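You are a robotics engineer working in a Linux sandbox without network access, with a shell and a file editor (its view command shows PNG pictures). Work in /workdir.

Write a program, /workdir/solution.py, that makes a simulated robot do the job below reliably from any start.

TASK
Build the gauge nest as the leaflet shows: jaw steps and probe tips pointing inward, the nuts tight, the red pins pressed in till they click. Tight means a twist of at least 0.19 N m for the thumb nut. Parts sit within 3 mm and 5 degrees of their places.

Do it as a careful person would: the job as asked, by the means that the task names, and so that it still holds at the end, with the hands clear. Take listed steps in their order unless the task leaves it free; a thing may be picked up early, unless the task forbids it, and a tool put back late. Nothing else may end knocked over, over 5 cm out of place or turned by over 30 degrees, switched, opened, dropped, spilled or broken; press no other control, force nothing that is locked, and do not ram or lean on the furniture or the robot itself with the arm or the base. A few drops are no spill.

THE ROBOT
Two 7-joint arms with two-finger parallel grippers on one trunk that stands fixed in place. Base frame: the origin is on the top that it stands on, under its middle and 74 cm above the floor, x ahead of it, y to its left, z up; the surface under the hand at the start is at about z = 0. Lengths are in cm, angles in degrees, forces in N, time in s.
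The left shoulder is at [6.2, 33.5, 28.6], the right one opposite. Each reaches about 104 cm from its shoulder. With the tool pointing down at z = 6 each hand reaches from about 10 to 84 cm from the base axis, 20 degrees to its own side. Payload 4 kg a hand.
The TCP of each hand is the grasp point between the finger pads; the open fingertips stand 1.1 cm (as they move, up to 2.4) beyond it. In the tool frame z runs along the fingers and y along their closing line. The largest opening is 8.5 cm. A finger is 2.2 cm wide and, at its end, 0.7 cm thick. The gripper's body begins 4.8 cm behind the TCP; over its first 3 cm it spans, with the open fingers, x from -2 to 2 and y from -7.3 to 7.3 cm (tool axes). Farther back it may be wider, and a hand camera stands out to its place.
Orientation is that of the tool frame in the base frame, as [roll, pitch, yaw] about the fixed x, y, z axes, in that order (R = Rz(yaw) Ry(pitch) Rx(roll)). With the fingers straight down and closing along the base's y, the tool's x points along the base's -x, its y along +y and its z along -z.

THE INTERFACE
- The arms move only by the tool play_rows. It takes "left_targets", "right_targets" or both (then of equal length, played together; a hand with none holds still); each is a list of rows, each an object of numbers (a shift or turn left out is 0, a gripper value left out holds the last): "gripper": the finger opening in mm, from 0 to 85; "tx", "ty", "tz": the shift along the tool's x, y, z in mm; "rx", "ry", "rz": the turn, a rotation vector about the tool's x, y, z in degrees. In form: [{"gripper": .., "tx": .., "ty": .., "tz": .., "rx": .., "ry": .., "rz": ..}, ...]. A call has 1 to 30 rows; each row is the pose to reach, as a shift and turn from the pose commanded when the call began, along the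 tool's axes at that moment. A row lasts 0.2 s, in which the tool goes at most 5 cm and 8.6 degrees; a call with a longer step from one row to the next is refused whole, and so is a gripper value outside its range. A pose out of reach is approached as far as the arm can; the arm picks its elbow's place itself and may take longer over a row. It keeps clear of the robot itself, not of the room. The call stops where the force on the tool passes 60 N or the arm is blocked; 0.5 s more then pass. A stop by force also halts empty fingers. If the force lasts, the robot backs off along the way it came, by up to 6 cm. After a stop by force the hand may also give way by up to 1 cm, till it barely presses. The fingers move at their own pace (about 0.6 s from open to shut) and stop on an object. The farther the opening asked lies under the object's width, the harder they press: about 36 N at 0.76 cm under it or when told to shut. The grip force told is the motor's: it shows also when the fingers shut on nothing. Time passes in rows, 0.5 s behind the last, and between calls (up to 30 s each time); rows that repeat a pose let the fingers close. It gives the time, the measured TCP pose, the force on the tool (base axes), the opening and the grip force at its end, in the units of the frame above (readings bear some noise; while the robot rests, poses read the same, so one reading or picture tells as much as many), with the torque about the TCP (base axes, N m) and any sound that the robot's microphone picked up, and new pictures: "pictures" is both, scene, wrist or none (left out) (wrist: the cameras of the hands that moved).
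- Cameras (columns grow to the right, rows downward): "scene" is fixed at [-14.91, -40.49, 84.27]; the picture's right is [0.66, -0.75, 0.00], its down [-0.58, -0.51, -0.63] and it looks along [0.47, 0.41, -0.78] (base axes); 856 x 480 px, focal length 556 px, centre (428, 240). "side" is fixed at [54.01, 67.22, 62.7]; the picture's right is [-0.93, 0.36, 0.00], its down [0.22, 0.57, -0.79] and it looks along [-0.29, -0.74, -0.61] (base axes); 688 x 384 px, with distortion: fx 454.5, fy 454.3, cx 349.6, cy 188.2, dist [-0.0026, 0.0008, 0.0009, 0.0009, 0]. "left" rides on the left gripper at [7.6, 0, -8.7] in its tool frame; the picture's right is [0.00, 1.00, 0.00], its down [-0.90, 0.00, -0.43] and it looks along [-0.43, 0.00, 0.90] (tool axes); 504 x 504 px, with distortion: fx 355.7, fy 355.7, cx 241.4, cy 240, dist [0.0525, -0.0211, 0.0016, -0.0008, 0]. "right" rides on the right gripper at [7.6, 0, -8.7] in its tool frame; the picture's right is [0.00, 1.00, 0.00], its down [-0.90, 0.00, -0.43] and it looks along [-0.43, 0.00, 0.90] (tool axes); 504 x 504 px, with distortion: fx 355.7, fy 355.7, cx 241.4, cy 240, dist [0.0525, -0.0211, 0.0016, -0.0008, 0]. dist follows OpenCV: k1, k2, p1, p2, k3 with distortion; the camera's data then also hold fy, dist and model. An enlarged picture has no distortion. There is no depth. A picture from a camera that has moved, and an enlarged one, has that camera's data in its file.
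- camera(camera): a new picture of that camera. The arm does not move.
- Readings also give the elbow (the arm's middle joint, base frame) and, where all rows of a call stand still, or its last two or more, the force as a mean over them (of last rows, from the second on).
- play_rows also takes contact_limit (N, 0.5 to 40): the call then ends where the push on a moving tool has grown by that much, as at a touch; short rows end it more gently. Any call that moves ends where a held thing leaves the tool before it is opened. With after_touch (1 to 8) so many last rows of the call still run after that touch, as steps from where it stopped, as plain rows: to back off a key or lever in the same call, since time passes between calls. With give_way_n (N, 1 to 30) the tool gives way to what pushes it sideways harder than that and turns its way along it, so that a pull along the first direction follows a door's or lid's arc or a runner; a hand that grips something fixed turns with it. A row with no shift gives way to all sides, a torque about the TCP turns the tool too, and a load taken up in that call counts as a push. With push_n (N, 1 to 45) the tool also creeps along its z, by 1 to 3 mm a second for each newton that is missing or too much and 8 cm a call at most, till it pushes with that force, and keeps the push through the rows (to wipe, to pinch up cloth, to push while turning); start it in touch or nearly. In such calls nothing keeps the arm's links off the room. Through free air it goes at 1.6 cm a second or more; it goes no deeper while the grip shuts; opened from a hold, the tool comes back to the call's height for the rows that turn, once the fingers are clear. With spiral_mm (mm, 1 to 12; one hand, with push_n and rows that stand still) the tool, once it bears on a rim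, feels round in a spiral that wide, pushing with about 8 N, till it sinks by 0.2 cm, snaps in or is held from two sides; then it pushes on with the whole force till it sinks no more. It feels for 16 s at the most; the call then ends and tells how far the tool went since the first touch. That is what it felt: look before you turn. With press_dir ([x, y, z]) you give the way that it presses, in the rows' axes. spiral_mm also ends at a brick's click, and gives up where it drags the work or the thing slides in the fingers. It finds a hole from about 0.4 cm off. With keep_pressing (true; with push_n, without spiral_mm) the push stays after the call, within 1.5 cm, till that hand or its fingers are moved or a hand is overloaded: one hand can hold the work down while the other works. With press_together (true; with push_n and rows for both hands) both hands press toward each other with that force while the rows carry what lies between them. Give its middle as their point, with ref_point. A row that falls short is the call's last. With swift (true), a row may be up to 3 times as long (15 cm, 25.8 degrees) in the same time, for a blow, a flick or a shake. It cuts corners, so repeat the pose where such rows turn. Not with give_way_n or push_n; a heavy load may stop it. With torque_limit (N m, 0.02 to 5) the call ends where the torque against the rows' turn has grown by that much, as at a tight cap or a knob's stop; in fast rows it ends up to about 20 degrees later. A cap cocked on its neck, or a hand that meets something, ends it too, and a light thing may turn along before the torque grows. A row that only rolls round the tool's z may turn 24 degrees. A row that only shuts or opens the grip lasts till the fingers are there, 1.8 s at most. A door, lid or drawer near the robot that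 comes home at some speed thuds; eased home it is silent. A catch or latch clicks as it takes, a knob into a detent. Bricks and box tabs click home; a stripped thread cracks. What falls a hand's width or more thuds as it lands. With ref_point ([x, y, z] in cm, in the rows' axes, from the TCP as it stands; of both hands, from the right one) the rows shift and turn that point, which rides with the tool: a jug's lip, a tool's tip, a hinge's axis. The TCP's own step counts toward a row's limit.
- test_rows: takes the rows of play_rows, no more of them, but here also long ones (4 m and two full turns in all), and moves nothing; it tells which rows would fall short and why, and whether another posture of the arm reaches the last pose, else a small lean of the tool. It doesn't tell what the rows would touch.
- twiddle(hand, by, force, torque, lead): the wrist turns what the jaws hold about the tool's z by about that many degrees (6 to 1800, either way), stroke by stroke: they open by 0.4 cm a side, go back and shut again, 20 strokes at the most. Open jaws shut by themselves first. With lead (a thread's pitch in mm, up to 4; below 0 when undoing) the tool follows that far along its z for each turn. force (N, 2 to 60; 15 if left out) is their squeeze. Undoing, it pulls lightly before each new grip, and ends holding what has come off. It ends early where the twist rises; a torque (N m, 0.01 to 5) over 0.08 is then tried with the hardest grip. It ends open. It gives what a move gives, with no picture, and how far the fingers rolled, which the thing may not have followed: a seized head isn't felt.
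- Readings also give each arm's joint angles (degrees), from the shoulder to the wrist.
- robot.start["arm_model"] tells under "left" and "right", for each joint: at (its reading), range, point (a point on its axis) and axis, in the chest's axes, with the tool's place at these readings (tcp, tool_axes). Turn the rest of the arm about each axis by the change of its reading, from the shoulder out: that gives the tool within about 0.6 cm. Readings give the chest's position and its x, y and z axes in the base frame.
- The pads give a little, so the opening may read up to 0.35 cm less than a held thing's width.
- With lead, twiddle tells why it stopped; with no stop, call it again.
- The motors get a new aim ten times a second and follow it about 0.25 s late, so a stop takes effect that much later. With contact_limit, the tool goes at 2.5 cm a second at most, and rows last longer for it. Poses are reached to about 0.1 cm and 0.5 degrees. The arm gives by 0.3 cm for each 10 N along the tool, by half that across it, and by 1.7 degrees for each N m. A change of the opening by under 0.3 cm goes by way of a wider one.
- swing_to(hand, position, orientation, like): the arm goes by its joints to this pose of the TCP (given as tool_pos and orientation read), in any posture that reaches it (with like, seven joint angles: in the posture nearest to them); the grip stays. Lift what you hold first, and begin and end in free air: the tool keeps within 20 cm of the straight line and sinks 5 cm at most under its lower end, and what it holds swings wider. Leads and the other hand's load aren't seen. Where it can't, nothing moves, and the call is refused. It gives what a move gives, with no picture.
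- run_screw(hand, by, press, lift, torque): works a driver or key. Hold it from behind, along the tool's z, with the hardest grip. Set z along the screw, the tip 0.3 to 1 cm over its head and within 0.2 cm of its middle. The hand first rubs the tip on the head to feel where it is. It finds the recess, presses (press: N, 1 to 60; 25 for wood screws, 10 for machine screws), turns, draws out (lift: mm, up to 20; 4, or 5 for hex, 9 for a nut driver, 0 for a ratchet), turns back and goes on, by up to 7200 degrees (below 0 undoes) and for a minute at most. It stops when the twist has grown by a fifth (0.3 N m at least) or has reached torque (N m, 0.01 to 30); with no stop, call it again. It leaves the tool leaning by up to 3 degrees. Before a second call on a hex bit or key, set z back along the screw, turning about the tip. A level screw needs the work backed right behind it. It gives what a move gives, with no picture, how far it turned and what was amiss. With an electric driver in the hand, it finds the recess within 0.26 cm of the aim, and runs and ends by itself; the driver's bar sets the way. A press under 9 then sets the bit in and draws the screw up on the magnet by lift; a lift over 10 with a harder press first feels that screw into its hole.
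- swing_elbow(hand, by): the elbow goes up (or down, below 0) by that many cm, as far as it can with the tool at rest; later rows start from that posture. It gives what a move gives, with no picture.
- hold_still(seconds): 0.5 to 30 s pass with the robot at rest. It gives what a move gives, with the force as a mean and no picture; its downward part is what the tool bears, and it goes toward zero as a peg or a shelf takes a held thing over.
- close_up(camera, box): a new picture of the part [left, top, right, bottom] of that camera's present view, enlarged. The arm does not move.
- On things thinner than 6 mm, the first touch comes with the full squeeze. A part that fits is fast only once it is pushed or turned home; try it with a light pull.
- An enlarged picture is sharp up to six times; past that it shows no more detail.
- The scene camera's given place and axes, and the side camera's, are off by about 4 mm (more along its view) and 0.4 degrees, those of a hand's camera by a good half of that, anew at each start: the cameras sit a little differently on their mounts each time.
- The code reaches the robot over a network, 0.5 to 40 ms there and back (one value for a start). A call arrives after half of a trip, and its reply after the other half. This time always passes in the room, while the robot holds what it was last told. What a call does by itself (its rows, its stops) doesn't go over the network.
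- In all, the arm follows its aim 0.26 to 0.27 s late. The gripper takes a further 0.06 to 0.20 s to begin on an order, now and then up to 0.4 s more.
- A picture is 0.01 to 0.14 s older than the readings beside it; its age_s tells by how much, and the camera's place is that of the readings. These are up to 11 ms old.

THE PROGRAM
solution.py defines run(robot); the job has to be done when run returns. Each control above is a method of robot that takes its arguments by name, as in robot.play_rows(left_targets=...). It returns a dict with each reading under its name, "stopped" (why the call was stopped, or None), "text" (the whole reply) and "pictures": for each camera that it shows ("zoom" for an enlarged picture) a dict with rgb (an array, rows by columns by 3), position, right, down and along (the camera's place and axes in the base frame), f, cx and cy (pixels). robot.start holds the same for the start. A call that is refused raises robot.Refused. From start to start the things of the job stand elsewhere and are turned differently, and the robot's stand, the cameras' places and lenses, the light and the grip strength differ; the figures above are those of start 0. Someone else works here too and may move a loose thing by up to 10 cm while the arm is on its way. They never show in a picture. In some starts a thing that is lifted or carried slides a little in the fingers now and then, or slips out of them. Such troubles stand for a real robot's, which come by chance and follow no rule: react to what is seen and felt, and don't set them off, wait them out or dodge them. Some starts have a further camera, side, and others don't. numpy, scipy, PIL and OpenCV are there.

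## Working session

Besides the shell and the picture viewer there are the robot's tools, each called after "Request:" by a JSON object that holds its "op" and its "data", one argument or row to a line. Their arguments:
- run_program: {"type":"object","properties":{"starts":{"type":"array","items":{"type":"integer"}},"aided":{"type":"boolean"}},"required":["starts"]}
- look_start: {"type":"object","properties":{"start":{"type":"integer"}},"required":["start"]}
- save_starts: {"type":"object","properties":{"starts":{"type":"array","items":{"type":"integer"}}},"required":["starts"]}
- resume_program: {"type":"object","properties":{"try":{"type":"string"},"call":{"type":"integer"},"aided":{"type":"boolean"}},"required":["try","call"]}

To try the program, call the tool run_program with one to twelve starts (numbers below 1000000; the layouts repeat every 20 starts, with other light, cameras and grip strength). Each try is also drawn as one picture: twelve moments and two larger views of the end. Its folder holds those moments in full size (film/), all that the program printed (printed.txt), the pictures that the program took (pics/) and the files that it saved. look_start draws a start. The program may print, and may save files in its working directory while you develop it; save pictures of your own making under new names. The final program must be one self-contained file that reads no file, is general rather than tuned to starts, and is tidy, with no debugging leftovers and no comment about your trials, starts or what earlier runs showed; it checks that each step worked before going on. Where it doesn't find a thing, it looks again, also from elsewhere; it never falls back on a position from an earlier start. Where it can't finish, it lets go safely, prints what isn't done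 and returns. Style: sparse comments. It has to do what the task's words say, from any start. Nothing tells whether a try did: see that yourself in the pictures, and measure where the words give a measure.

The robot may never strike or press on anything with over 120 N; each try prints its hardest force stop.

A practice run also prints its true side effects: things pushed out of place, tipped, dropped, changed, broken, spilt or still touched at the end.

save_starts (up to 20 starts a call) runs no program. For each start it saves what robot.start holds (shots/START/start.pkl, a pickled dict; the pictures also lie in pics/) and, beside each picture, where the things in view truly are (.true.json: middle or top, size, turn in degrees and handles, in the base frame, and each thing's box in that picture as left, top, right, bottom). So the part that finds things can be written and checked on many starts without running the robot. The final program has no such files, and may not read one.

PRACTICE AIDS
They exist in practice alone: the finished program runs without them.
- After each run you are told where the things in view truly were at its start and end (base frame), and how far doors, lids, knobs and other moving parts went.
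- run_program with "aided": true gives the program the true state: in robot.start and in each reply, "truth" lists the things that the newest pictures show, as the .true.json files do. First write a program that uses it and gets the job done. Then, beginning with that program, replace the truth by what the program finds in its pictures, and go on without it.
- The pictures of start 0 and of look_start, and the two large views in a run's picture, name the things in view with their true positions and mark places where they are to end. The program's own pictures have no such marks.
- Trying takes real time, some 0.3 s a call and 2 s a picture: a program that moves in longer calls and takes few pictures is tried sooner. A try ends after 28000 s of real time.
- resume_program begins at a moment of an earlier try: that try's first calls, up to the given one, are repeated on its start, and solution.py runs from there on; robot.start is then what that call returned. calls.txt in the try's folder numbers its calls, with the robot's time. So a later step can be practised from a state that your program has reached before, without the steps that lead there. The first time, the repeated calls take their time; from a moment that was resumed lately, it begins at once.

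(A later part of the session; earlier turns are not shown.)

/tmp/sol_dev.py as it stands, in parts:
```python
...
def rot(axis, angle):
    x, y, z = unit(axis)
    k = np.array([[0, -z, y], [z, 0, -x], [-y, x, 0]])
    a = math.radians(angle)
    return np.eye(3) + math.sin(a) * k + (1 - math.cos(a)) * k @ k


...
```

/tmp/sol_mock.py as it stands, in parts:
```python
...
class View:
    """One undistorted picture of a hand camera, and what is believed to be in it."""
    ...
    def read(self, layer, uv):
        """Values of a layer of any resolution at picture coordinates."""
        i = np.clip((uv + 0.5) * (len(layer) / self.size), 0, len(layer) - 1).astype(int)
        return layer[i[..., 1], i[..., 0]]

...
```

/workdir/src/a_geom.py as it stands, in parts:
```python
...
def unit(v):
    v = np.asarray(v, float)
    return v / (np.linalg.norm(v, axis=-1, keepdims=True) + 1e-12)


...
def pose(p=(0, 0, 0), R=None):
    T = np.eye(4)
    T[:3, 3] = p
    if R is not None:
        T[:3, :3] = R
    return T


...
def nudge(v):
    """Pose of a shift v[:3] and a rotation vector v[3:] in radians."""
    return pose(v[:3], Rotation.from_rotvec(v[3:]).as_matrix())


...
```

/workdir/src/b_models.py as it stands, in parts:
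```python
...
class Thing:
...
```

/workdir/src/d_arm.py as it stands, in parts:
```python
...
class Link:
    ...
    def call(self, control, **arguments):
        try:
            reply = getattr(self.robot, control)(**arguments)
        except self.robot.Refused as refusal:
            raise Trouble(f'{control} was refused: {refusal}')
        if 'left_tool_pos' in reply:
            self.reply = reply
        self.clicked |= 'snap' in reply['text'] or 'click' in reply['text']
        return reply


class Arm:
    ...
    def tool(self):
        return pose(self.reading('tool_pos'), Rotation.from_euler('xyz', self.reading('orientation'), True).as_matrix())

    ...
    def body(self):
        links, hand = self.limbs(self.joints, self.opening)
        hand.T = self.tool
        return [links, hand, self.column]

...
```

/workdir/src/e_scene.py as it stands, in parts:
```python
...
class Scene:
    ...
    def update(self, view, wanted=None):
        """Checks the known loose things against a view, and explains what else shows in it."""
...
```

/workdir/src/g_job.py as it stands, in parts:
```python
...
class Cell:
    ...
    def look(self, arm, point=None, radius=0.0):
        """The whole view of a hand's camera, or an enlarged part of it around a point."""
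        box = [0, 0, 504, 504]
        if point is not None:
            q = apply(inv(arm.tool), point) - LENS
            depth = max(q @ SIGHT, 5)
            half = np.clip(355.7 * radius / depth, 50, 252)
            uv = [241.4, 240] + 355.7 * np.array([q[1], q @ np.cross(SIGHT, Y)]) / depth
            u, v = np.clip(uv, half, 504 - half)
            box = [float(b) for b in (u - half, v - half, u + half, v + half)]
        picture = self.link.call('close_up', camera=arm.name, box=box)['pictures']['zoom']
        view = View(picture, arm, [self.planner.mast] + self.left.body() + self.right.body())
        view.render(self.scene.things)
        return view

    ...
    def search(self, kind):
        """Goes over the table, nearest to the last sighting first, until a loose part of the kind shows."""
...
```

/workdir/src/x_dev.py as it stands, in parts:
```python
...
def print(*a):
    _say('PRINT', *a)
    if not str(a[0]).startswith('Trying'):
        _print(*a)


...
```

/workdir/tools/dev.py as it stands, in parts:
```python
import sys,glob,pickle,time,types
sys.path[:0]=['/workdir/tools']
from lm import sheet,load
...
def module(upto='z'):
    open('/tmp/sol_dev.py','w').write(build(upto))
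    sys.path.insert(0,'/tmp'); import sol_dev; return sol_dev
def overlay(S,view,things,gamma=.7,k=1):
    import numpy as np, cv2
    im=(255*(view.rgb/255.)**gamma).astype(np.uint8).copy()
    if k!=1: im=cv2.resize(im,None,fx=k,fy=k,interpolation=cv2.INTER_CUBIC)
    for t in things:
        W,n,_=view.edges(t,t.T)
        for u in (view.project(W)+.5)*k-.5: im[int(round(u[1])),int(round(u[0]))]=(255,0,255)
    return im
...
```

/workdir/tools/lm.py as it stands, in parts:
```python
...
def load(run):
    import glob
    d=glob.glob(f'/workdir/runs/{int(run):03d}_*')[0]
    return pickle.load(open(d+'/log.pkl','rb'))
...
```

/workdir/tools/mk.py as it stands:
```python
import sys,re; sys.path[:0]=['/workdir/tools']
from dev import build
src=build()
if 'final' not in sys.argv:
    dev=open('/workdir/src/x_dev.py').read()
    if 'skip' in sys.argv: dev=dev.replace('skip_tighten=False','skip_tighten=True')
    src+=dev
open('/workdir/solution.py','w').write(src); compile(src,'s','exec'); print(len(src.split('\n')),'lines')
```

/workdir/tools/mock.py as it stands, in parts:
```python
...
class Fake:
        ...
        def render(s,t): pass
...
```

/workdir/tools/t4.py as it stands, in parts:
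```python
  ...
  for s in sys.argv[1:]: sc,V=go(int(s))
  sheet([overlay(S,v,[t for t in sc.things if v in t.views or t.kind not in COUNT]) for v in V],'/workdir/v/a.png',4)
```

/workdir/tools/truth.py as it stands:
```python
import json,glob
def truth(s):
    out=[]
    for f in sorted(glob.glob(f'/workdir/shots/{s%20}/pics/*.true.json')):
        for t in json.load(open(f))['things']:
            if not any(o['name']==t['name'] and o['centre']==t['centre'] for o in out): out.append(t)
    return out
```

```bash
                self.let_go()
                if not self.undone():
                    return self.verify()
                self.step()
            except Trouble as trouble:
                print(f'Trying again: {trouble}')
        raise Defeat('too many steps went wrong')

    def withdraw(self):
        self.let_go()
        for arm in sorted(self.arms, key=lambda a: a.parked):
            if not arm.parked:
                self.go(arm, arm.home)


def run(robot):
    cell = Cell(robot)
    try:
        cell.build()
    except (Trouble, Defeat) as reason:
        print(f'Stopped: {reason}')
    with contextlib.suppress(Trouble):
        cell.withdraw()
    undone = ', '.join(f'{seat.kind} {seat.index + 1}' for seat in cell.undone())
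    print(f'Not done: {undone}' if undone else 'The gauge nest is built.')
EOF
python - <<'EOF'
import sys; sys.path[:0]=['tools']
from sub import *
sub('a','import collections\nimport functools\n','import collections\nimport contextlib\nimport functools\nimport itertools\n')
sub('b',"self.views, self.score, self.seat = [], 0.0, None","self.views, self.score, self.seat, self.fast, self.setbacks, self.moves = [], 0.0, None, False, 0, 0")
sub('b',"""class Thing:""","""Seat = collections.namedtuple('Seat', 'kind index')
COUNT = dict(cone=1, jaw=3, nut=3, probe=3, pin=3, stand=1, rest=1)
PARTS = ('cone', 'jaw', 'nut', 'probe', 'pin')
SEATS = [Seat(kind, i) for kind in PARTS for i in range(COUNT[kind])]


def seat_pose(seat):
    \"\"\"A part's place on the plate.\"\"\"
    cradle, stud = turn(Z, 120 * seat.index), turn(Z, 120 * seat.index + 60) @ pose([STUD_RADIUS, 0, PLATE_TOP])
    return dict(cone=pose([0, 0, PLATE_TOP]), jaw=stud @ turn(Z, 180) @ pose([-JAW_HOLE, 0, 0]),
                nut=stud @ pose([0, 0, 1.8]), probe=cradle @ pose([8.535, 0, 3.48]) @ turn(Y, -90),
                pin=cradle @ pose([11.07, 1.25, 2.78]))[seat.kind]


class Thing:""")
sub('e',"COUNT = dict(cone=1, jaw=3, nut=3, probe=3, pin=3, stand=1, rest=1)\n","")
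sub('d','''class Slipped(Trouble):
    pass
''','''class Defeat(Exception):
    """The job cannot be finished."""
''')
sub('d','raise Slipped(','raise Trouble(')
sub('d',"self.robot, self.reply = robot, robot.start","self.robot, self.reply, self.clicked = robot, robot.start, False")
sub('d',"""            self.reply = reply
""","""            self.reply = reply
        self.clicked |= 'snap' in reply['text'] or 'click' in reply['text']
""")
between('d','    def column(self):','    def limbs(','')
sub('d','self.column()','self.column')
sub('d',"""        self.aim, self.mount""","""        self.column = Thing('robot', np.eye(4), rod(Shape(), self.shoulder * [1, 1, 0], self.shoulder + 5 * Z, 4.9))
        self.aim, self.mount""")
sub('d',"""    def facing(self""","""    @property
    def parked(self):
        return np.allclose(self.aim, self.home)

    def facing(self""")
sub('e',"self.things, self.plate, self.table, self.last_seen = [], None, None, {}","self.things, self.last_seen = [], {}\n        self.plate = self.leaflet = self.table = None")
sub('e',"""    def floors(self""","""    def loose(self, kind=None):
        return [t for t in self.things if t.seat is None and t.kind in ([kind] if kind else PARTS)]

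    def open_seats(self):
        taken = [t.seat for t in self.things]
        return [seat for seat in SEATS if seat not in taken]

    def floors(self""")
sub('e',"self.things = [self.plate, Thing('leaflet', T)]","self.leaflet = Thing('leaflet', T)\n        self.things = [self.plate, self.leaflet]")
sub('e',"""    def on_table(self""","""    def place_leaflet(self, views):
        for view in views:
            view.render(self.things)
        poses = [fit(self.leaflet, self.leaflet.T @ pose([x, 0, 0]), views, (2, 2, 0.01, 0.01, 0.01, 3), (1.2, 0.7, 0.4))
                 for x in range(-6, 7, 2)]
        self.leaflet.T = max(poses, key=lambda T: sum(view.judge(self.leaflet, T)[2] for view in views))

    def height_in_seat(self, part, nest, views):
        \"\"\"How far above its seat a part shows in the views; None if it is not there or sits askew.\"\"\"
        goal, found = nest @ seat_pose(part.seat), []
        for lift in (0, 0.4, 0.8) if part.kind in ('nut', 'pin') else (0,):
            sigma = (0.05, 0.05, 0.3, 1, 1, 1) if part.kind != 'probe' else (0.2, 0.2, 0.1, 2, 2, 2)
            T = fit(part, shifted(goal, lift * Z), views, sigma, (0.3, 0.2, 0.12, 0.08))
            verdicts = np.array([view.judge(part, T) for view in views])
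            found.append((verdicts[:, 2].sum(), verdicts[:, 1].max(), T))
        _, part.score, T = max(found, key=lambda f: f[0])
        off, goal = apply(T, part.centre) - apply(goal, part.centre), nearest(part.kind, goal, T)
        if part.score > GOOD and norm(off[:2]) < 0.25 and norm(rotvec(T[:3, :3] @ goal[:3, :3].T)) < 4.5:
            return off[2]
        return None

    def on_table(self""")
sub('e',"def update(self, view):","def update(self, view, wanted=None):")
sub('src/x_dev.py',"for _n in ('go', 'scan', 'search', 'approach', 'pick', 'deliver', 'set_down', 'insert', 'release', 'tighten', 'confirm', 'recover',\n           'step', 'withdraw', 'press', 'inspect', 'nudge_free', 'verify', 'shove'):","for _n in ('go', 'visit', 'search', 'move', 'pick', 'deliver', 'set_down', 'insert', 'release', 'tighten', 'confirm',\n           'withdraw', 'press', 'free', 'verify'):")
sub('src/x_dev.py',"_trace(Scene, 'add'","_trace(Planner, 'shove', None, False)\n_trace(Scene, 'height_in_seat', None, False)\n_trace(Scene, 'add'")
sub('src/x_dev.py',"x{_r(arm.hold[:3, 0], 3)}'","x{_r(arm.hold[:3, 0], 3)} s{arm.held.score:.2f}'")
sub('src/x_dev.py',"elif False","",) if 0 else None
sub('src/x_dev.py',"    if isinstance(x, float):","    if isinstance(x, (float, np.floating)):")
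between('tools/mock.py','    ap=c.approach','    t=time','''    sc.place_leaflet=lambda v:None; sc.height_in_seat=lambda *a:0.
    pk=c.pick
    def pick(part,g): f.want=g.width; return pk(part,g)
    c.pick=pick
''')
sub('tools/mock.py',"sc.things=[sc.plate]+things_of(n);","sc.things=[sc.plate]+things_of(n); sc.leaflet=sc.of_kind('leaflet')[0]; edit and edit(sc);")
sub('tools/mock.py',"def dry(n,echo=False):","def dry(n,echo=False,edit=None):")
sub('tools/mock.py',"except Trouble as e: print('FATAL',e)","except (Trouble,Defeat) as e: S._print('FATAL',e)")
sub('tools/mock.py',"print(n,'open',len(c.open_seats()),","S._print(n,'open',len(c.undone()),'free',sum(' free ' in l and 'TROU' not in l for l in L),")
sub('tools/mock.py',"        v=np.array(","        if 'push_n' in k: return dict(s.r,text='snap')\n        v=np.array(")
sub('tools/mock.py',"        return s.put(h,a.aim@","        if k.get('contact_limit')==6 and a.held and k[h+'_targets'][0].get('tz',0)<2: v[:3]*=1-2.5/max(norm(v[:3]),2.5)\n        return s.put(h,a.aim@")
EOF
(timeout 560 python tools/mock.py 0 1 2 3 4 5 6 7 8 9 > /tmp/m1.txt 2>&1 &) ; sleep 3; timeout 550 python tools/mock.py 10 11 12 13 14 15 16 17 18 19 > /tmp/m2.txt 2>&1; sleep 8; tail -n 12 /tmp/m1.txt /tmp/m2.txt
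```

```text
==> /tmp/m1.txt <==
0 open 0 free 0 picks 16 troubles 0 sim 462 cpu 55
1 open 0 free 0 picks 16 troubles 0 sim 422 cpu 39
2 open 0 free 0 picks 18 troubles 0 sim 455 cpu 76
3 open 0 free 0 picks 14 troubles 0 sim 407 cpu 34
4 open 0 free 0 picks 15 troubles 0 sim 421 cpu 49
5 open 0 free 0 picks 15 troubles 0 sim 419 cpu 43
6 open 0 free 0 picks 13 troubles 0 sim 391 cpu 48

==> /tmp/m2.txt <==
10 open 0 free 0 picks 14 troubles 0 sim 392 cpu 46
11 open 0 free 2 picks 15 troubles 2 sim 420 cpu 70
12 open 0 free 0 picks 14 troubles 0 sim 372 cpu 54
13 open 0 free 0 picks 15 troubles 0 sim 430 cpu 56
14 open 0 free 0 picks 15 troubles 0 sim 434 cpu 34
15 open 0 free 0 picks 15 troubles 0 sim 433 cpu 56
```

```bash
cd /workdir; export OMP_NUM_THREADS=1 OPENBLAS_NUM_THREADS=1; python tools/mk.py; nproc; ps aux --sort=-%cpu | head -5 | cut -c1-150; (timeout 400 python tools/mock.py 7 8 9 > /tmp/m1.txt 2>&1 &) ; sleep 3; time timeout 400 python tools/mock.py 16 17 18 19 > /tmp/m2.txt 2>&1; tail -n 12 /tmp/m1.txt /tmp/m2.txt
```

```text
1876 lines
1
USER       PID %CPU %MEM    VSZ   RSS TTY      STAT START   TIME COMMAND
root      1983  0.3  0.0      0     0 ?        I    19:04   0:13 [kdamond.0]
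root         1  0.3  0.3  65292 12992 ?        S<Ll 18:11   0:22 /process_api --firecracker-init --addr 0.0.0.0:2024 --max-ws-buffer-size 32768 --bloc
==> /tmp/m1.txt <==
7 open 0 free 0 picks 13 troubles 0 sim 360 cpu 40
8 open 0 free 0 picks 14 troubles 0 sim 394 cpu 52
9 open 0 free 0 picks 16 troubles 0 sim 432 cpu 43

==> /tmp/m2.txt <==
Trying again: no way to take the probe
Trying again: no way to take the probe
Trying again: no way to take the probe
Trying again: no way to take the probe
Trying again: no way to take the probe
Trying again: no way to take the probe
Trying again: no way to take the probe
Trying again: no way to take the probe
Trying again: no way to take the probe
Trying again: no way to take the probe
Trying again: no way to take the probe
19 open 4 picks 60 troubles 50 sim 392 cpu 929
real	4m10.790s
user	3m4.424s
sys	0m4.049s
```

```bash
cd /workdir; ps aux --sort=-%cpu | head -4 | cut -c1-60,130-220; pkill -f tools/mock.py; grep -v Trying /tmp/m2.txt; for n in 16 17 18 19; do ls -la /tmp/mock$n.txt; done; wc -l solution.py
```

```text
USER       PID %CPU %MEM    VSZ   RSS TTY      STAT START   
root      1983  0.3  0.0      0     0 ?        I    19:04   
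root         1  0.2  0.3  65292 12996 ?        S<Ll 18:11   fer-size 32768 --block-local-connections --log-vsock-port 5002 --control-vsock-port 5001 --
-rw-r--r-- 1 agent agent 41310 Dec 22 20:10 /tmp/mock16.txt
-rw-r--r-- 1 agent agent 42477 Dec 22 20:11 /tmp/mock17.txt
-rw-r--r-- 1 agent agent 38825 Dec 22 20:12 /tmp/mock18.txt
-rw-r--r-- 1 agent agent 41789 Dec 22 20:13 /tmp/mock19.txt
1875 solution.pygrep: /tmp/m2.txt: binary file matches
```

```bash
cd /workdir; grep -a -v Trying /tmp/m2.txt | tr -d '\0' | cut -c1-100; for n in 16 17 18 19; do echo $n $(grep -c TROUBLE /tmp/mock$n.txt) $(grep -c ' release ' /tmp/mock$n.txt); done
```

```text
16 open 0 free 1 picks 15 troubles 1 sim 431 cpu 50
17 open 0 free 1 picks 15 troubles 0 sim 454 cpu 59
18 open 0 free 0 picks 14 troubles 0 sim 411 cpu 35
19 open 0 free 0 picks 15 troubles 0 sim 444 cpu 44
19 open 4 picks 60 troubles 50 sim 392 cpu 929
16 1 15
17 0 15
18 0 14
19 0 15
```

Request:
{"op": "run_program", "data": {
  "starts": [7,0,2,9]
}}

```text
start 7: the program ran to its end; ended at 1311 s after 440 calls; force stops 0; side effects: none; picture: runs/013_start7/film.png
truly, at the start (base frame, cm): centring cone middle [27.3, -12.4, 2.6], turned -83.0 degrees; stepped jaw middle [52.3, -11.4, 0.9], turned -160.0 degrees; gauge probe middle [18.2, 17.9, 1.2], turned -18.0 degrees; stepped jaw middle [9.7, -3.7, 0.9], turned 82.0 degrees; gauge probe middle [25.4, 35.0, 0.8], turned 171.0 degrees; stepped jaw middle [19.9, 1.3, 0.9], turned -12.0 degrees; gauge probe middle [39.2, 32.1, 0.8], turned 125.0 degrees; thumb nut middle [40.3, 5.4, 0.9], turned 24.0 degrees; locking pin middle [26.7, 1.4, 1.5], turned -126.0 degrees; thumb nut middle [53.0, -23.1, 0.9], turned 43.0 degrees; locking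 pin middle [44.5, -3.2, 1.5], turned -164.0 degrees; thumb nut middle [37.8, -22.8, 0.9], turned -158.0 degrees; locking pin middle [22.9, 7.7, 1.5], turned -123.0 degrees; leaflet middle [59.2, 14.4, 13.3], turned -85.0 degrees; pin stand middle [40.5, -6.5, 1.3], turned -90.0 degrees; probe rest middle [38.0, 41.5, 1.3], turned -90.0 degrees
truly, at the end (base frame, cm): centring cone middle [33.0, 18.0, 3.8], turned -12.0 degrees; stepped jaw middle [27.6, 18.0, 2.1], turned 180.0 degrees; gauge probe middle [41.6, 18.0, 3.5], turned 0.0 degrees; stepped jaw middle [35.7, 22.7, 2.1], turned 60.0 degrees; gauge probe middle [28.7, 25.4, 3.5], turned 120.0 degrees; stepped jaw middle [35.7, 13.3, 2.1], turned -60.0 degrees; gauge probe middle [28.7, 10.6, 3.5], turned -120.0 degrees; thumb nut middle [26.6, 18.0, 3.8], turned 21.0 degrees; locking pin middle [28.6, 7.8, 4.3], turned -130.0 degrees; thumb nut middle [36.2, 23.6, 3.8], turned 3.0 degrees; locking pin middle [44.0, 19.3, 4.3], turned 172.0 degrees; thumb nut middle [36.2, 12.5, 3.8], turned -95.0 degrees; locking pin middle [26.4, 26.9, 4.3], turned -120.0 degrees; probe rest middle [38.0, 41.5, 1.3], turned -90.0 degrees; pin stand middle [40.5, -6.5, 1.3], turned -90.0 degrees; steel ring middle [-3.7, -60.4, 37.5], turned -110.0 degrees
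The gauge nest is built.
troubles: {'the nut slipped out': 1, 'the probe slipped out': 1}

start 0: the program ran to its end; ended at 1492 s after 530 calls; force stops 0; side effects: none; picture: runs/013_start0/film.png
truly, at the start (base frame, cm): centring cone middle [42.3, -24.6, 2.6], turned 179.0 degrees; stepped jaw middle [10.9, 6.7, 0.9], turned 46.0 degrees; gauge probe middle [35.5, 5.3, 2.0], turned 60.0 degrees; stepped jaw middle [55.8, -16.2, 0.9], turned 33.0 degrees; gauge probe middle [31.9, 16.2, 2.4], turned 154.0 degrees; stepped jaw middle [16.4, -6.5, 0.9], turned -162.0 degrees; gauge probe middle [21.5, 8.4, 2.0], turned 22.0 degrees; thumb nut middle [12.8, 22.4, 0.9], turned 26.0 degrees; locking pin middle [22.6, -2.0, 1.1], turned 176.0 degrees; thumb nut middle [16.8, -15.3, 0.9], turned -75.0 degrees; locking pin middle [38.3, -2.4, 1.5], turned 128.0 degrees; thumb nut middle [12.4, -23.6, 0.9], turned 26.0 degrees; locking pin middle [27.5, -1.8, 1.5], turned 3.0 degrees; leaflet middle [54.5, 12.8, 13.3], turned -94.0 degrees; pin stand middle [35.5, -11.5, 1.3], turned -90.0 degrees
truly, at the end (base frame, cm): centring cone middle [28.0, 13.0, 3.8], turned -82.0 degrees; stepped jaw middle [30.7, 17.7, 2.1], turned 60.0 degrees; gauge probe middle [23.7, 20.4, 3.5], turned 120.0 degrees; stepped jaw middle [22.6, 13.0, 2.1], turned -180.0 degrees; gauge probe middle [23.8, 5.6, 3.5], turned -120.0 degrees; stepped jaw middle [30.7, 8.3, 2.1], turned -60.0 degrees; gauge probe middle [36.6, 13.0, 3.5], turned 0.0 degrees; thumb nut middle [21.6, 13.0, 3.8], turned -23.0 degrees; locking pin middle [39.1, 14.3, 4.3], turned -169.0 degrees; thumb nut middle [31.2, 18.6, 3.8], turned -79.0 degrees; locking pin middle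 [21.4, 22.0, 4.3], turned -174.0 degrees; thumb nut middle [31.2, 7.5, 3.8], turned 13.0 degrees; locking pin middle [23.6, 2.8, 4.3], turned 22.0 degrees; probe rest middle [33.0, 36.5, 1.3], turned -90.0 degrees; pin stand middle [35.5, -11.5, 1.3], turned -90.0 degrees
The gauge nest is built.
troubles: {'no free way for the right arm': 3, 'no place for the jaw': 2, 'no free way for the left arm': 16, 'no loose jaw is to be seen': 1}

start 2: the program ran to its end; ended at 1465 s after 533 calls; force stops 0; side effects: none; picture: runs/013_start2/film.png
truly, at the start (base frame, cm): centring cone middle [49.3, -29.1, 2.6], turned -177.0 degrees; stepped jaw middle [17.1, -0.6, 0.9], turned -125.0 degrees; gauge probe middle [43.7, 28.3, 1.2], turned 2.0 degrees; stepped jaw middle [24.5, -36.6, 0.9], turned -39.0 degrees; gauge probe middle [30.0, 16.8, 1.4], turned 73.0 degrees; stepped jaw middle [9.9, -25.4, 0.9], turned 94.0 degrees; gauge probe middle [45.3, 8.1, 1.5], turned 59.0 degrees; thumb nut middle [47.0, -15.3, 0.9], turned -46.0 degrees; locking pin middle [31.5, -20.1, 1.5], turned -89.0 degrees; thumb nut middle [33.5, -36.3, 0.9], turned -122.0 degrees; locking pin middle [40.1, 0.4, 2.7], turned -68.0 degrees; thumb nut middle [56.0, -21.8, 0.9], turned -54.0 degrees; locking pin middle [50.5, -0.5, 1.5], turned -138.0 degrees; leaflet middle [60.9, 3.0, 13.3], turned -90.0 degrees; pin stand middle [40.5, -21.5, 1.3], turned -90.0 degrees
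truly, at the end (base frame, cm): centring cone middle [33.0, 3.0, 3.8], turned -88.0 degrees; stepped jaw middle [27.6, 3.0, 2.1], turned 180.0 degrees; gauge probe middle [28.7, -4.4, 3.5], turned -120.0 degrees; stepped jaw middle [35.7, 7.7, 2.1], turned 60.0 degrees; gauge probe middle [28.7, 10.4, 3.5], turned 120.0 degrees; stepped jaw middle [35.7, -1.7, 2.1], turned -60.0 degrees; gauge probe middle [41.5, 3.0, 3.5], turned 0.0 degrees; thumb nut middle [26.6, 3.0, 3.8], turned -2.0 degrees; locking pin middle [28.6, -7.2, 4.3], turned -23.0 degrees; thumb nut middle [36.2, -2.5, 3.8], turned -151.0 degrees; locking pin middle [26.4, 11.9, 4.3], turned -24.0 degrees; thumb nut middle [36.2, 8.5, 3.8], turned 31.0 degrees; locking pin middle [44.1, 4.3, 4.3], turned -42.0 degrees; pin stand middle [40.5, -21.5, 1.3], turned -90.0 degrees; probe rest middle [37.0, 31.4, 1.3], turned -108.0 degrees
The gauge nest is built.
troubles: {'the probe slipped out': 3, 'the jaw slipped out': 2, 'swing_to was refused: it found no way th': 6}

start 9: the program ran to its end; ended at 2357 s after 987 calls; force stops 0; side effects: none; picture: runs/013_start9/film.png
truly, at the start (base frame, cm): centring cone middle [48.6, -37.4, 2.6], turned -118.0 degrees; stepped jaw middle [24.0, -13.6, 0.9], turned 95.0 degrees; gauge probe middle [27.4, 24.0, 0.8], turned 60.0 degrees; stepped jaw middle [14.0, 1.6, 0.9], turned 26.0 degrees; gauge probe middle [30.1, 11.6, 0.8], turned 43.0 degrees; stepped jaw middle [2.5, -24.3, 0.9], turned 26.0 degrees; gauge probe middle [42.6, 13.0, 0.8], turned -176.0 degrees; thumb nut middle [17.3, -10.7, 0.9], turned 158.0 degrees; locking pin middle [31.8, -32.7, 1.5], turned -127.0 degrees; thumb nut middle [27.7, -21.7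, 0.9], turned -30.0 degrees; locking pin middle [43.6, -9.5, 1.5], turned 15.0 degrees; thumb nut middle [38.9, -16.7, 0.9], turned 12.0 degrees; locking pin middle [37.6, 0.1, 2.7], turned 71.0 degrees; pin stand middle [40.5, -26.5, 1.3], turned -90.0 degrees; leaflet middle [60.3, -5.2, 13.3], turned -84.0 degrees; probe rest middle [38.0, 21.5, 1.3], turned -90.0 degrees
truly, at the end (base frame, cm): centring cone middle [33.0, -2.0, 3.8], turned -104.0 degrees; stepped jaw middle [35.8, 2.7, 2.1], turned 60.0 degrees; gauge probe middle [27.4, 24.0, 0.8], turned 60.0 degrees; stepped jaw middle [35.8, -6.7, 2.1], turned -60.0 degrees; gauge probe middle [17.8, 12.9, 0.8], turned 60.0 degrees; stepped jaw middle [27.6, -2.0, 2.1], turned 179.0 degrees; gauge probe middle [42.6, 13.0, 0.8], turned -176.0 degrees; thumb nut middle [31.9, -21.0, 0.9], turned -57.0 degrees; locking pin middle [31.8, -32.7, 1.5], turned -127.0 degrees; thumb nut middle [36.2, -7.5, 3.8], turned -63.0 degrees; locking pin middle [43.6, -9.5, 1.5], turned 15.0 degrees; thumb nut middle [36.2, 3.6, 3.8], turned -22.0 degrees; locking pin middle [46.0, 9.0, 1.5], turned 70.0 degrees; pin stand middle [40.5, -26.5, 1.3], turned -90.0 degrees; probe rest middle [38.0, 21.5, 1.3], turned -90.0 degrees
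Stopped: too many steps went wrong
Not done: nut 2, probe 1, probe 2, probe 3, pin 1, pin 2, pin 3
troubles: {'the jaw slipped out': 1, 'swing_to was refused: it found no way th': 7, 'no free way for the left arm': 1, 'the nut slipped out': 1}
```

```bash
cd /workdir; cat > tools/ctx.py <<'EOF'
import sys,re
run,pat=sys.argv[1:3]; b,a,n=[int(x) for x in (sys.argv[3:6]+['3','3','1'][len(sys.argv)-3:])]
skip=int(sys.argv[6]) if len(sys.argv)>6 else 0
L=open(f'/workdir/runs/{run}/log.txt').read().split('\n')
def short(l):
    l=re.sub(r' +',' ',l).replace('play_rows','pr').replace("'contact_limit'",'cl').replace('the force on the tool changed by as much as was asked','touch').replace("; the commanded pose now lies on the row's line, as far along as the tool got",'')
    return re.sub(r' cpu\d\.\d','',l)[:210]
hits=[i for i,l in enumerate(L) if re.search(pat,l)][skip:skip+n]
for i in hits:
    for l in L[max(0,i-b):i+a+1]: print(short(l))
    if a+b: print('--')
EOF
for r in 7 2 9; do python tools/ctx.py 013_start$r 'TROUBLE.*slipped' 2 0 9; done; python tools/ctx.py 013_start9 'TROUBLE the nut slipped' 0 45 1
```

```text
 629.2 #220 . pr left 1 [40.29,5.38,3.01] F [0.7,0.0,0.1] w 2.45 
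 630.4 #221 . pr left 3 {cl: 14} [40.23,5.34,4.55] F [-1.0,-0.1,-1.0] w 0.02 
 630.4 #221 !! TROUBLE the nut slipped out
--
1129.3 #318 . pr right 1 [26.28,34.86,2.67] F [-0.2,0.1,0.6] w 1.19 
1130.4 #319 . pr right 3 {cl: 14} [26.4,34.96,4.23] F [-0.9,0.2,-0.6] w 0.03 
1130.4 #319 !! TROUBLE the probe slipped out
--
 208.3 #83 . swing_to right [33.99,-3.94,24.77] F [0.0,0.8,-1.1] w 1.21 
 212.9 #84 . swing_to right [45.34,-39.98,5.79] F [1.0,0.2,0.0] w 0.04 stopped (right hand): the held thing left the tool; the commanded pose is now the measured one
 212.9 #84 !! TROUBLE the probe slipped out
--
 286.6 #136 . pr right 1 [25.48,-37.38,3.12] F [-0.7,0.3,0.9] w 1.98 
 287.8 #137 . pr right 3 {cl: 14} [25.48,-37.43,4.63] F [-0.9,0.0,-0.5] w 0.71 
 287.8 #137 !! TROUBLE the jaw slipped out
--
 367.3 #175 . pr right 1 [25.07,-37.19,3.11] F [0.0,-0.3,-1.0] w 2.01 
 368.5 #176 . pr right 3 {cl: 14} [25.07,-37.19,4.54] F [0.4,0.4,-0.7] w 0.01 
 368.5 #176 !! TROUBLE the jaw slipped out
--
1170.7 #357 . pr left 1 [42.89,28.23,3.57] F [0.3,0.8,0.3] w 1.2 
1171.9 #358 . pr left 3 {cl: 14} [42.88,28.23,5.06] F [-1.0,0.4,-0.3] w 0.02 
1171.9 #358 !! TROUBLE the probe slipped out
--
1189.7 #373 go left P[29.42,-3.23,7.87]y150t11
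1194.0 #374 . swing_to left [37.19,6.68,10.59] F [0.9,0.5,0.0] w 0.01 stopped (left hand): the held thing left the tool; the commanded pose is now the measured one
1194.0 #374 !! TROUBLE the probe slipped out
--
 277.5 #122 go left P[36.99,4.94,8.6]y-30t35
 280.5 #123 . swing_to left [30.66,-6.78,10.96] F [-0.2,-0.1,0.7] w 0.0 stopped (left hand): the held thing left the tool; the commanded pose is now the measured one
 280.5 #123 !! TROUBLE the jaw slipped out
--
2089.2 #933 go left P[26.6,-1.98,8.48]y155t0
2090.8 #934 . swing_to left [26.59,-1.93,8.52] F [0.1,-0.7,0.3] w 0.0 
2090.8 #934 !! TROUBLE the nut slipped out
--
2090.8 #934 !! TROUBLE the nut slipped out
2090.8 #934 PRINT Trying again: the nut slipped out
2092.0 #935 . pr left 1 [26.59,-1.97,8.5] F [-0.7,1.0,-0.1] w 3.19 
2092.7 #936 . pr left 1 [26.66,-1.94,11.02] F [0.0,0.4,0.4] w 3.19 
2092.7 #936 <- grasp nut[38.94,-16.7,0.86]s0.75 G(left P[38.94,-16.7,2.99]y-173t0 w2.42 o3.9)
2092.7 #936 move nut[38.94,-16.7,0.86]s0.75 [nut0 nut1] G(left P[38.94,-16.7,2.99]y-173t0 w2.42 o3.9)
2092.7 #936 go left P[38.94,-16.7,14.99]y-173t0
2096.9 #937 . swing_to left [38.97,-16.71,14.93] F [-0.5,-0.1,0.1] w 3.19 
2098.1 #938 . pr left 1 [38.97,-16.71,14.96] F [0.2,-0.5,0.2] w 5.99 
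2098.1 #939 look left V939 f363
2098.1 #940 look left V940 f1795
2098.1 #940 <- examine nut[38.88,-16.71,0.86]s0.83 True
2098.1 #940 <- grasp nut[38.88,-16.71,0.86]s0.83 G(left P[38.88,-16.71,2.99]y177t0 w2.42 o3.9)
2098.1 #940 pick nut[38.88,-16.71,0.86]s0.83 G(left P[38.88,-16.71,2.99]y177t0 w2.42 o3.9)
2101.3 #941 . pr left 1 [38.97,-16.72,14.96] F [-1.0,0.5,-0.3] w 3.91 
2102.6 #942 . pr left 4 [38.9,-16.66,5.21] F [0.1,0.1,-0.8] w 3.91 
2102.6 #943 look left V943 f1511
2104.5 #944 . pr left 5 {cl: 6} [38.9,-16.67,2.97] F [1.0,0.6,-0.3] w 3.91 
2105.5 #945 . pr left 1 [38.9,-16.66,2.96] F [0.0,-0.1,-0.3] w 2.4 
2106.6 #946 . pr left 3 {cl: 14} [38.98,-16.76,4.44] F [0.1,-0.4,-1.0] w 2.4 
2107.6 #947 . pr left 2 [38.85,-16.69,10.02] F [0.6,0.0,-0.9] w 2.4 
2107.6 #947 <- pick True
2107.6 #947 deliver left [nut0 nut1]
2107.6 #947 go left P[36.22,3.62,8.46]y164t0
2110.2 #948 . swing_to left [36.2,3.6,8.49] F [-0.4,0.2,-0.4] w 2.4 
2110.2 #949 look left V949 f1308
2110.2 #949 <- measure_hold left True hold [0.14,-0.005,3.012] z[-0.036,0.0,-0.999] x[0.875,0.483,-0.031] s0.88
2110.2 #949 insert left P[36.21,3.61,6.0]y164t2 nut0 False
2111.3 #950 . pr left 1 [36.16,3.64,7.51] F [-0.3,0.5,-0.8] w 2.4 
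2113.1 #951 . pr left 6 {cl: 4} [36.18,3.53,6.91] F [0.0,-0.5,-1.1] w 2.4 
2114.3 #952 . pr left 3 {cl: 6} [36.19,3.55,6.76] F [-0.4,-2.2,3.6] w 2.4 
2114.3 #952 <- insert True
2114.3 #952 release left P[36.2,3.58,2.99]y-45t180 nut0
2115.2 #953 . pr left 1 [36.18,3.67,6.54] F [0.3,0.0,-0.4] w 2.98 
2116.4 #954 . pr left 3 [36.23,3.63,8.54] F [-0.4,0.4,0.5] w 2.98 
2117.3 #955 . pr left 2 [36.08,3.63,14.61] F [-0.7,-0.4,-0.1] w 2.98 
2117.3 #955 confirm left nut[36.2,3.58,3.85]s0.88
2117.3 #956 look left V956 f1795
2117.3 #956 <- height_in_seat nut[36.2,3.58,3.85]s0.85 0.60
2117.3 #956 tighten nut[36.2,3.58,3.85]s0.85
2117.3 #956 go left P[36.2,3.58,10.48]y-179t0
2120.0 #957 . swing_to left [36.19,3.63,10.43] F [0.0,-0.5,-0.6] w 2.98 
2121.0 #958 . pr left 1 [36.19,3.63,10.45] F [0.0,-0.3,-0.5] w 3.61 
2123.1 #959 . pr left 8 {cl: 8} [36.23,3.58,6.51] F [0.5,0.7,-0.1] w 3.61 
2185.5 #960 . twiddle left {'by': 1800, 'torque': 0.28} [36.2,3.54,6.3] F [-0.2,0.3,-0.2] w 3.81 fingers rolled: 890.0 | strokes: 6
2257.9 #961 . twiddle left {'by': 1800, 'torque': 0.28} [36.21,3.62,6.08] F [0.2,-0.4,1.2] w 3.81 fingers rolled: 900.0 | strokes: 6
--
```

```bash
cd /workdir; grep -E '^ *[0-9.]+ #[0-9]+ +(move|release|free|search|!! TROUBLE|tighten|press) ' runs/013_start9/log.txt | sed 's/  */ /g' | cut -c1-135 | awk 'NR<=42'; python tools/ctx.py 013_start9 REFUSED 4 1 2;  python tools/ctx.py 013_start2 REFUSED 3 0 1
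```

```text
 87.6 #33 move probe[30.11,11.52,0.92]h-138e-5s0.73 [] G(right P[32.0,13.24,3.28]y-48t0 w1.2 o2.7)
 148.9 #48 release right P[17.85,12.88,0.78]y150t87 None
 152.1 #51 move jaw[24.07,-13.57,0.9]h-85e0s0.65 [] G(left P[24.1,-13.89,3.26]y-175t0 w1.98 o3.5)
 183.1 #66 release left P[46.0,-15.02,0.0]y0t180 None
 186.4 #69 move pin[37.62,0.12,2.7]s0.53 [] G(left P[37.62,0.12,5.52]y-144t0 w1.49 o3.0)
 208.1 #84 release left P[46.0,9.0,0.0]y45t180 None
 211.4 #87 move cone[48.7,-37.47,2.59]s0.84 [cone0] G(right P[48.7,-37.46,6.17]y18t0 w2.6 o4.1)
 240.7 #106 release right P[33.07,-1.99,1.19]y165t180 cone0
 244.2 #110 move jaw[2.67,-24.51,0.9]h-149e0s0.48 [jaw0 jaw1 jaw2] G(left P[4.37,-23.47,3.18]y-59t35 w1.98 o2.9)
 280.5 #123 !! TROUBLE the jaw slipped out
 282.4 #125 move jaw[14.0,1.59,0.9]h-154e0s0.57 [jaw0 jaw1 jaw2] G(right P[14.43,1.8,3.26]y-64t0 w1.98 o3.5)
 322.0 #144 release right P[35.76,-6.64,1.19]y-150t180 jaw2
 325.4 #148 move jaw[46.0,-15.0,0.9]h-90e-0s0.79 [jaw0 jaw1] G(right P[46.0,-14.52,3.26]y0t0 w1.98 o3.5)
 359.5 #166 release right P[35.75,2.67,1.19]y-30t180 jaw0
 363.2 #170 search jaw
 400.2 #191 move jaw[9.41,-19.42,0.97]a1h-134e0s0.54 [jaw1] G(left P[9.54,-19.57,2.91]y-134t0 w4.76 o6.3)
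 436.9 #207 release left P[46.5,-15.47,0.98]y-30t90 None
 440.9 #211 move jaw[45.73,-15.0,0.98]a1h-120e0s0.66 [jaw1] G(right P[45.97,-14.58,3.29]y-30t0 w1.8 o3.3)
 476.4 #228 release right P[50.5,-33.47,0.98]y-30t90 None
 479.9 #231 move jaw[49.73,-33.0,0.98]a1h-120e0s0.67 [jaw1] G(right P[50.24,-33.32,2.91]y-120t0 w4.76 o6.3)
 515.0 #241 move jaw[49.47,-32.94,1.02]a1h-119e4s0.73 [jaw1] G(left P[48.87,-32.47,2.86]y61t35 w4.76 o6.3)
 554.1 #255 !! TROUBLE swing_to was refused: it found no way there; nothing moved
 554.1 #256 !! TROUBLE swing_to was refused: it found no way there; nothing moved
 554.1 #257 !! TROUBLE swing_to was refused: it found no way there; nothing moved
 554.1 #258 !! TROUBLE swing_to was refused: it found no way there; nothing moved
 554.1 #259 !! TROUBLE swing_to was refused: it found no way there; nothing moved
 554.1 #260 !! TROUBLE swing_to was refused: it found no way there; nothing moved
 573.4 #264 release left P[46.79,-14.77,0.98]y30t90 None
 577.9 #268 move jaw[46.0,-15.2,0.98]a1h-60e0s0.48 [jaw1] G(right P[45.76,-14.78,3.29]y30t0 w1.8 o3.3)
 577.9 #268 !! TROUBLE no free way for the left arm
 577.9 #268 move jaw[46.0,-15.2,0.98]a1h-60e0s0.48 [jaw1] G(left P[45.76,-14.78,3.29]y-150t0 w1.8 o3.3)
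 591.3 #271 free jaw[45.68,-14.94,0.17]a1h-60e-13s0.91 [jaw1]
 604.8 #278 move jaw[45.98,-15.3,0.98]a1h-60e-0s0.64 [jaw1] G(left P[45.73,-14.89,3.29]y-150t0 w1.8 o3.3)
 643.6 #295 release left P[46.79,-14.77,0.98]y30t90 None
 646.9 #298 move jaw[46.0,-15.2,0.98]a1h-60e0s0.70 [jaw1] G(right P[46.18,-15.12,2.91]y-60t0 w4.76 o6.3)
 682.7 #315 release right P[50.9,-33.02,0.98]y0t90 None
 686.6 #319 move jaw[50.0,-33.0,0.98]a1h-90e0s0.51 [jaw1] G(right P[50.0,-32.52,3.29]y0t0 w1.8 o3.3)
 708.7 #333 release right P[50.9,-33.02,0.98]y0t90 None
 712.2 #336 move jaw[50.0,-33.0,0.98]a1h-90e0s0.69 [jaw1] G(right P[50.0,-32.12,3.25]y0t12 w1.8 o3.3)
 736.4 #351 release right P[50.9,-33.02,0.98]y0t90 None
 739.8 #354 move jaw[50.0,-33.0,0.98]a1h-90e0s0.60 [jaw1] G(right P[50.0,-32.52,3.29]y-180t0 w1.8 o3.3)
 752.2 #358 free jaw[50.04,-32.38,0.07]a1h-90e-15s0.94 [jaw1]
 554.1 #254 . pr left 2 [49.06,-32.55,9.85] F [0.4,-0.4,-1.6] w 4.81 
 554.1 #254 <- pick True
 554.1 #254 deliver left [jaw1]
 554.1 #254 go left P[44.35,-15.93,5.37]y-60t55
 554.1 #255 REFUSED swing_to it found no way there; nothing moved
 554.1 #255 !! TROUBLE swing_to was refused: it found no way there; nothing moved
--
 554.1 #254 go left P[44.35,-15.93,5.37]y-60t55
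 554.1 #255 REFUSED swing_to it found no way there; nothing moved
 554.1 #255 !! TROUBLE swing_to was refused: it found no way there; nothing moved
 554.1 #255 go left P[44.35,-15.93,5.37]y-60t55
 554.1 #256 REFUSED swing_to it found no way there; nothing moved
 554.1 #256 !! TROUBLE swing_to was refused: it found no way there; nothing moved
--
1283.5 #441 go left P[31.41,-20.15,16.32]y169t0
1283.5 #441 go right P[32.0,-36.0,30.0]y-37t10
1289.5 #442 . swing_to right [31.94,-36.03,29.97] F [0.4,1.1,0.1] w 2.12 
1289.5 #443 REFUSED swing_to it found no way there; nothing moved
--
```

```bash
cd /workdir; python tools/ctx.py 013_start0 'TROUBLE no free' 5 12 1;  python tools/ctx.py 013_start0 'TROUBLE no place' 3 8 2; for r in 7 0 2 9; do echo $r; grep -E '<- (insert|measure_hold|height_in)' runs/013_start$r/log.txt | awk '{ if ($4=="insert") printf "%s ", ($5=="True"?"+":"MISS"); else if ($4=="measure_hold") printf "h%s ", substr($(NF-1),2); else { n=split($5,a,"s"); printf "%s:%s/%s ", substr($5,1,3), a[n], $6} } END {print ""}'; done
```

```text
 302.1 #150 . pr right 3 {cl: 14} [55.74,-16.22,4.73] F [-0.2,-0.4,-0.8] w 2.02 
 303.0 #151 . pr right 2 [55.69,-16.26,10.18] F [0.1,-0.3,-1.2] w 2.02 
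 303.0 #151 <- pick True
 303.0 #151 deliver right [jaw1]
 303.0 #151 go right P[22.44,12.92,8.72]y90t12
 303.0 #151 !! TROUBLE no free way for the right arm
 303.0 #151 go right P[22.44,12.92,8.72]y90t12
 303.0 #151 !! TROUBLE no free way for the right arm
 303.0 #151 go right P[22.44,12.92,8.72]y90t12
 303.0 #151 !! TROUBLE no free way for the right arm
 303.0 #151 go right P[38.0,-24.89,6.22]y0t12
 309.2 #152 . swing_to right [38.05,-24.89,6.21] F [-0.4,-0.2,-1.6] w 2.02 
 309.2 #153 look right V153 f922
 309.2 #153 <- measure_hold right True hold [-0.716,-0.005,2.69] z[-0.113,0.0,-0.994] x[-0.994,0.001,0.113] s0.55
 309.2 #153 go right P[38.01,-24.01,5.79]y-0t6
 313.8 #154 . swing_to right [37.94,-23.99,5.77] F [0.2,-0.3,-0.9] w 2.02 
 313.8 #155 look right V155 f900
 313.8 #155 <- measure_hold right True hold [-0.731,-0.005,2.684] z[-0.128,0.0,-0.992] x[-0.992,0.001,0.128] s0.60
--
 330.4 #168 . pr right 5 {cl: 4} [38.96,-25.04,3.81] F [-0.3,-0.4,0.5] w 2.02 stopped in row 5 (right hand): touch
 331.4 #169 . pr right 2 [39.0,-24.97,7.9] F [1.1,0.7,-0.3] w 2.02 
 331.4 #169 <- set_down False
 331.4 #169 !! TROUBLE no place for the jaw
 331.4 #169 PRINT Trying again: no place for the jaw
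 333.9 #170 . pr right 16 {cl: 4} [38.99,-25.01,3.79] F [-0.6,-0.8,1.3] w 2.02 stopped in row 10 (right hand): touch
 335.4 #171 . pr right 1 [38.99,-25.01,3.79] F [0.1,0.7,-0.2] w 2.77 
 336.5 #172 . pr right 3 [38.93,-24.96,11.03] F [0.1,0.3,0.6] w 2.77 
 336.5 #172 search jaw
 336.5 #172 visit [39.0,-24.97,0.0] 26
 336.5 #172 go right P[39.45,-24.86,15.19]y-76t12
 338.2 #173 . swing_to right [39.49,-24.86,15.17] F [0.8,0.0,-0.6] w 2.77 
--
 369.7 #189 !! TROUBLE no free way for the left arm
 369.7 #189 go left P[37.73,-25.16,6.26]y120t0
 369.7 #189 !! TROUBLE no free way for the left arm
 369.7 #189 !! TROUBLE no place for the jaw
 369.7 #189 PRINT Trying again: no place for the jaw
 376.6 #190 . pr left 22 {cl: 4} [38.13,-25.0,3.49] F [0.4,0.1,0.3] w 2.0 stopped in row 17 (left hand): touch
 377.8 #191 . pr left 1 [38.13,-25.0,3.48] F [0.4,-0.2,-0.4] w 2.77 
 378.9 #192 . pr left 3 [38.17,-25.04,11.03] F [-0.1,0.3,0.3] w 2.77 
 378.9 #192 search jaw
 378.9 #192 visit [38.12,-25.01,0.0] 26
 378.9 #192 go right P[38.25,-24.57,15.19]y-16t12
 378.9 #192 go left P[32.0,53.0,30.0]y-112t10
--
7
h0.83 + con:0.86/-0.12 h0.91 + jaw:0.92/0.04 h0.59 h0.62 h0.76 + jaw:0.90/0.06 h0.85 + jaw:0.88/-0.02 h0.86 + nut:0.89/0.56 nut:0.84/0.00 h0.84 + nut:0.80/0.48 nut:0.85/-0.02 h0.85 + nut:0.90/0.57 nut:0.81/-0.07 h0.77 + pro:0.82/-0.01 h0.74 + pro:0.82/0.01 h0.57 + pro:0.77/0.00 h0.75 + pin:0.89/0.04 h0.73 + pin:0.86/0.18 h0.66 + pin:0.88/0.03 con:0.81/-0.12 jaw:0.61/-0.22 jaw:0.76/-0.13 jaw:0.77/-0.14 nut:0.81/-0.09 nut:0.80/-0.16 nut:0.87/-0.03 pro:0.78/0.00 pro:0.75/0.00 pro:0.87/-0.03 pin:0.00/None pin:0.89/-0.04 pin:0.82/0.08 pin:0.88/-0.02 
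0
h0.56 h0.63 h0.81 + con:0.83/-0.14 h0.81 + jaw:0.88/-0.02 h0.91 + jaw:0.90/0.00 h0.55 h0.60 h0.57 h0.56 h0.57 h0.81 + jaw:0.84/0.01 h0.85 + nut:0.92/0.59 nut:0.78/0.06 h0.76 + nut:0.89/0.58 nut:0.87/-0.06 h0.84 + nut:0.74/0.58 nut:0.87/-0.07 h0.69 + pro:0.77/0.00 h0.63 + pro:0.78/0.03 h0.51 + pro:0.77/0.00 h0.59 h0.72 h0.77 + pin:0.90/0.05 h0.79 + pin:0.88/0.13 h0.70 + pin:0.88/0.09 con:0.74/-0.10 jaw:0.64/-0.10 jaw:0.74/-0.10 jaw:0.73/0.09 nut:0.73/-0.10 nut:0.79/0.01 nut:0.79/-0.11 pro:0.69/-0.00 pro:0.71/0.01 pro:0.68/0.00 pin:0.66/0.07 pin:0.70/0.09 pin:0.74/0.04 
2
h0.48 h0.79 h0.85 + con:0.86/-0.15 h0.86 + jaw:0.82/0.01 h0.92 + jaw:0.84/0.07 h0.56 h0.91 + jaw:0.88/-0.04 h0.85 + nut:0.87/0.53 nut:0.88/-0.03 h0.88 + nut:0.63/0.46 nut:0.87/-0.15 h0.88 + nut:0.92/0.57 nut:0.87/0.00 h0.68 + pro:0.76/0.02 h0.74 + pro:0.78/-0.02 h0.71 h0.75 + pro:0.78/0.01 h0.72 + pin:0.86/0.15 h0.61 h0.85 + pin:0.93/0.07 h0.77 + pin:0.90/0.11 con:0.71/-0.05 jaw:0.76/-0.08 jaw:0.77/-0.02 jaw:0.70/0.01 nut:0.82/-0.09 nut:0.83/0.03 nut:0.79/-0.02 pro:0.71/0.01 pro:0.66/-0.00 pro:0.72/0.04 pin:0.70/0.09 pin:0.72/0.05 pin:0.80/0.00 
9
h0.45 h0.79 h0.80 h0.77 + con:0.82/-0.08 h0.90 + jaw:0.87/-0.03 h0.48 + jaw:0.84/-0.08 h0.66 h0.67 h0.48 h0.70 h0.51 h0.69 h0.60 h0.65 h0.54 h0.81 h0.56 h0.64 h0.74 h0.77 h0.67 h0.69 h0.50 h0.64 h0.51 h0.77 h0.55 h0.71 h0.89 + jaw:0.83/-0.01 h0.83 + nut:0.89/0.60 nut:0.87/-0.01 h0.88 + nut:0.85/0.60 nut:0.79/0.02 h0.72 
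```

```bash
cd /workdir; export OMP_NUM_THREADS=1 OPENBLAS_NUM_THREADS=1; cat > tools/rec.py <<'EOF'
"""Views and states of a recorded run."""
import sys,re,ast; sys.path[:0]=['/workdir/tools']
from dev import *
import numpy as np, cv2
S=module(); globals().update({k:v for k,v in vars(S).items() if not k.startswith('__')})
class Rec:
    def __init__(s,run):
        s.run=run; s.first,s.calls=pickle.load(open(f'/workdir/runs/{run}/calls.pkl','rb')); s.log=open(f'/workdir/runs/{run}/log.txt').read().split('\n')
        s.cell=c=Cell(types.SimpleNamespace(start=s.first))
        for l in s.log:
            m=re.search(r'calibrate.*mount (\S+) (\S+) nest P(\[.*?\])\S* (\S+)',l)
            if m:
                arm=c.right if c.right.nest is None else c.left
                arm.mount=nudge(np.r_[eval(m[1]),np.radians(eval(m[2]))]); arm.nest=pose(eval(m[3]),rot(Z,float(m[4])))
        c.scene.plate=Thing('plate',c.left.nest); c.scene.things=[c.scene.plate]
        c.scene.table=np.array([[-38,-64],[38,-64],[38,64],[-38,64]],float)+c.left.nest[:2,3]
        for i,(n,k,r) in enumerate(s.calls):
            if n=='close_up' and getattr(c,k['camera']).mat is None: s.view(i+1)
    def at(s,n):
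        s.cell.link.reply=next((r for _,_,r in s.calls[:n][::-1] if isinstance(r,dict) and 'left_tool_pos' in r),s.first)
        for a in s.cell.arms: a.aim=a.tool
    def view(s,n,things=None):
        s.at(n); c=s.cell; name,k,r=s.calls[n-1]; arm=getattr(c,k['camera'])
        v=View(r['pictures']['zoom'],arm,[c.planner.mast]+c.left.body()+c.right.body()); v.n=n; v.tool=arm.tool; v.opening=arm.opening
        v.render(c.scene.things if things is None else things); return v
    def holds(s):
        out=[];kind=None
        for l in s.log:
            m=re.search(r' pick (\w+)\[',l)
            if m: kind=m[1]
            m=re.search(r'#(\d+) .*measure_hold \w+ \w+ hold (\S+) z(\S+) x(\S+) s(\S+)',l)
            if m:
                z=unit(eval(m[3])); x=unit(eval(m[4])); x=unit(x-z*(x@z)); out.append((int(m[1]),kind,pose(eval(m[2]),np.c_[x,np.cross(z,x),z]),float(m[5])))
        return out
def label(im,t):
    im=im.copy(); cv2.putText(im,t,(4,16),0,.55,(255,255,0),1,cv2.LINE_AA); return im
def show(ims,cols=4,size=400,out='/workdir/v/a.png'):
    from PIL import Image
    ims=[cv2.resize(i,(size,size),interpolation=cv2.INTER_AREA) for i in ims]; ims+=[ims[0]*0]*(-len(ims)%cols)
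    Image.fromarray(np.vstack([np.hstack(ims[i:i+cols]) for i in range(0,len(ims),cols)])).save(out)
EOF
cat > /tmp/d3.py <<'EOF'
import sys; sys.path[:0]=['/workdir/tools']
from rec import *
ims=[]
for run in ('013_start0','013_start7','013_start2','013_start9'):
    r=Rec(run); last=-99; k=0
    for n,kind,H,s in r.holds():
        if s<0.6 and n-last>10 and k<(4 if run!='013_start9' else 3):
            v=r.view(n); t=Thing(kind,v.tool@H); ims.append(label(overlay(S,v,[t]),f'{run[4:]} V{n} {kind} {s}')); k+=1
        last=n
show(ims[:12])
EOF
python /tmp/d3.py
```

```text
(no output)
```

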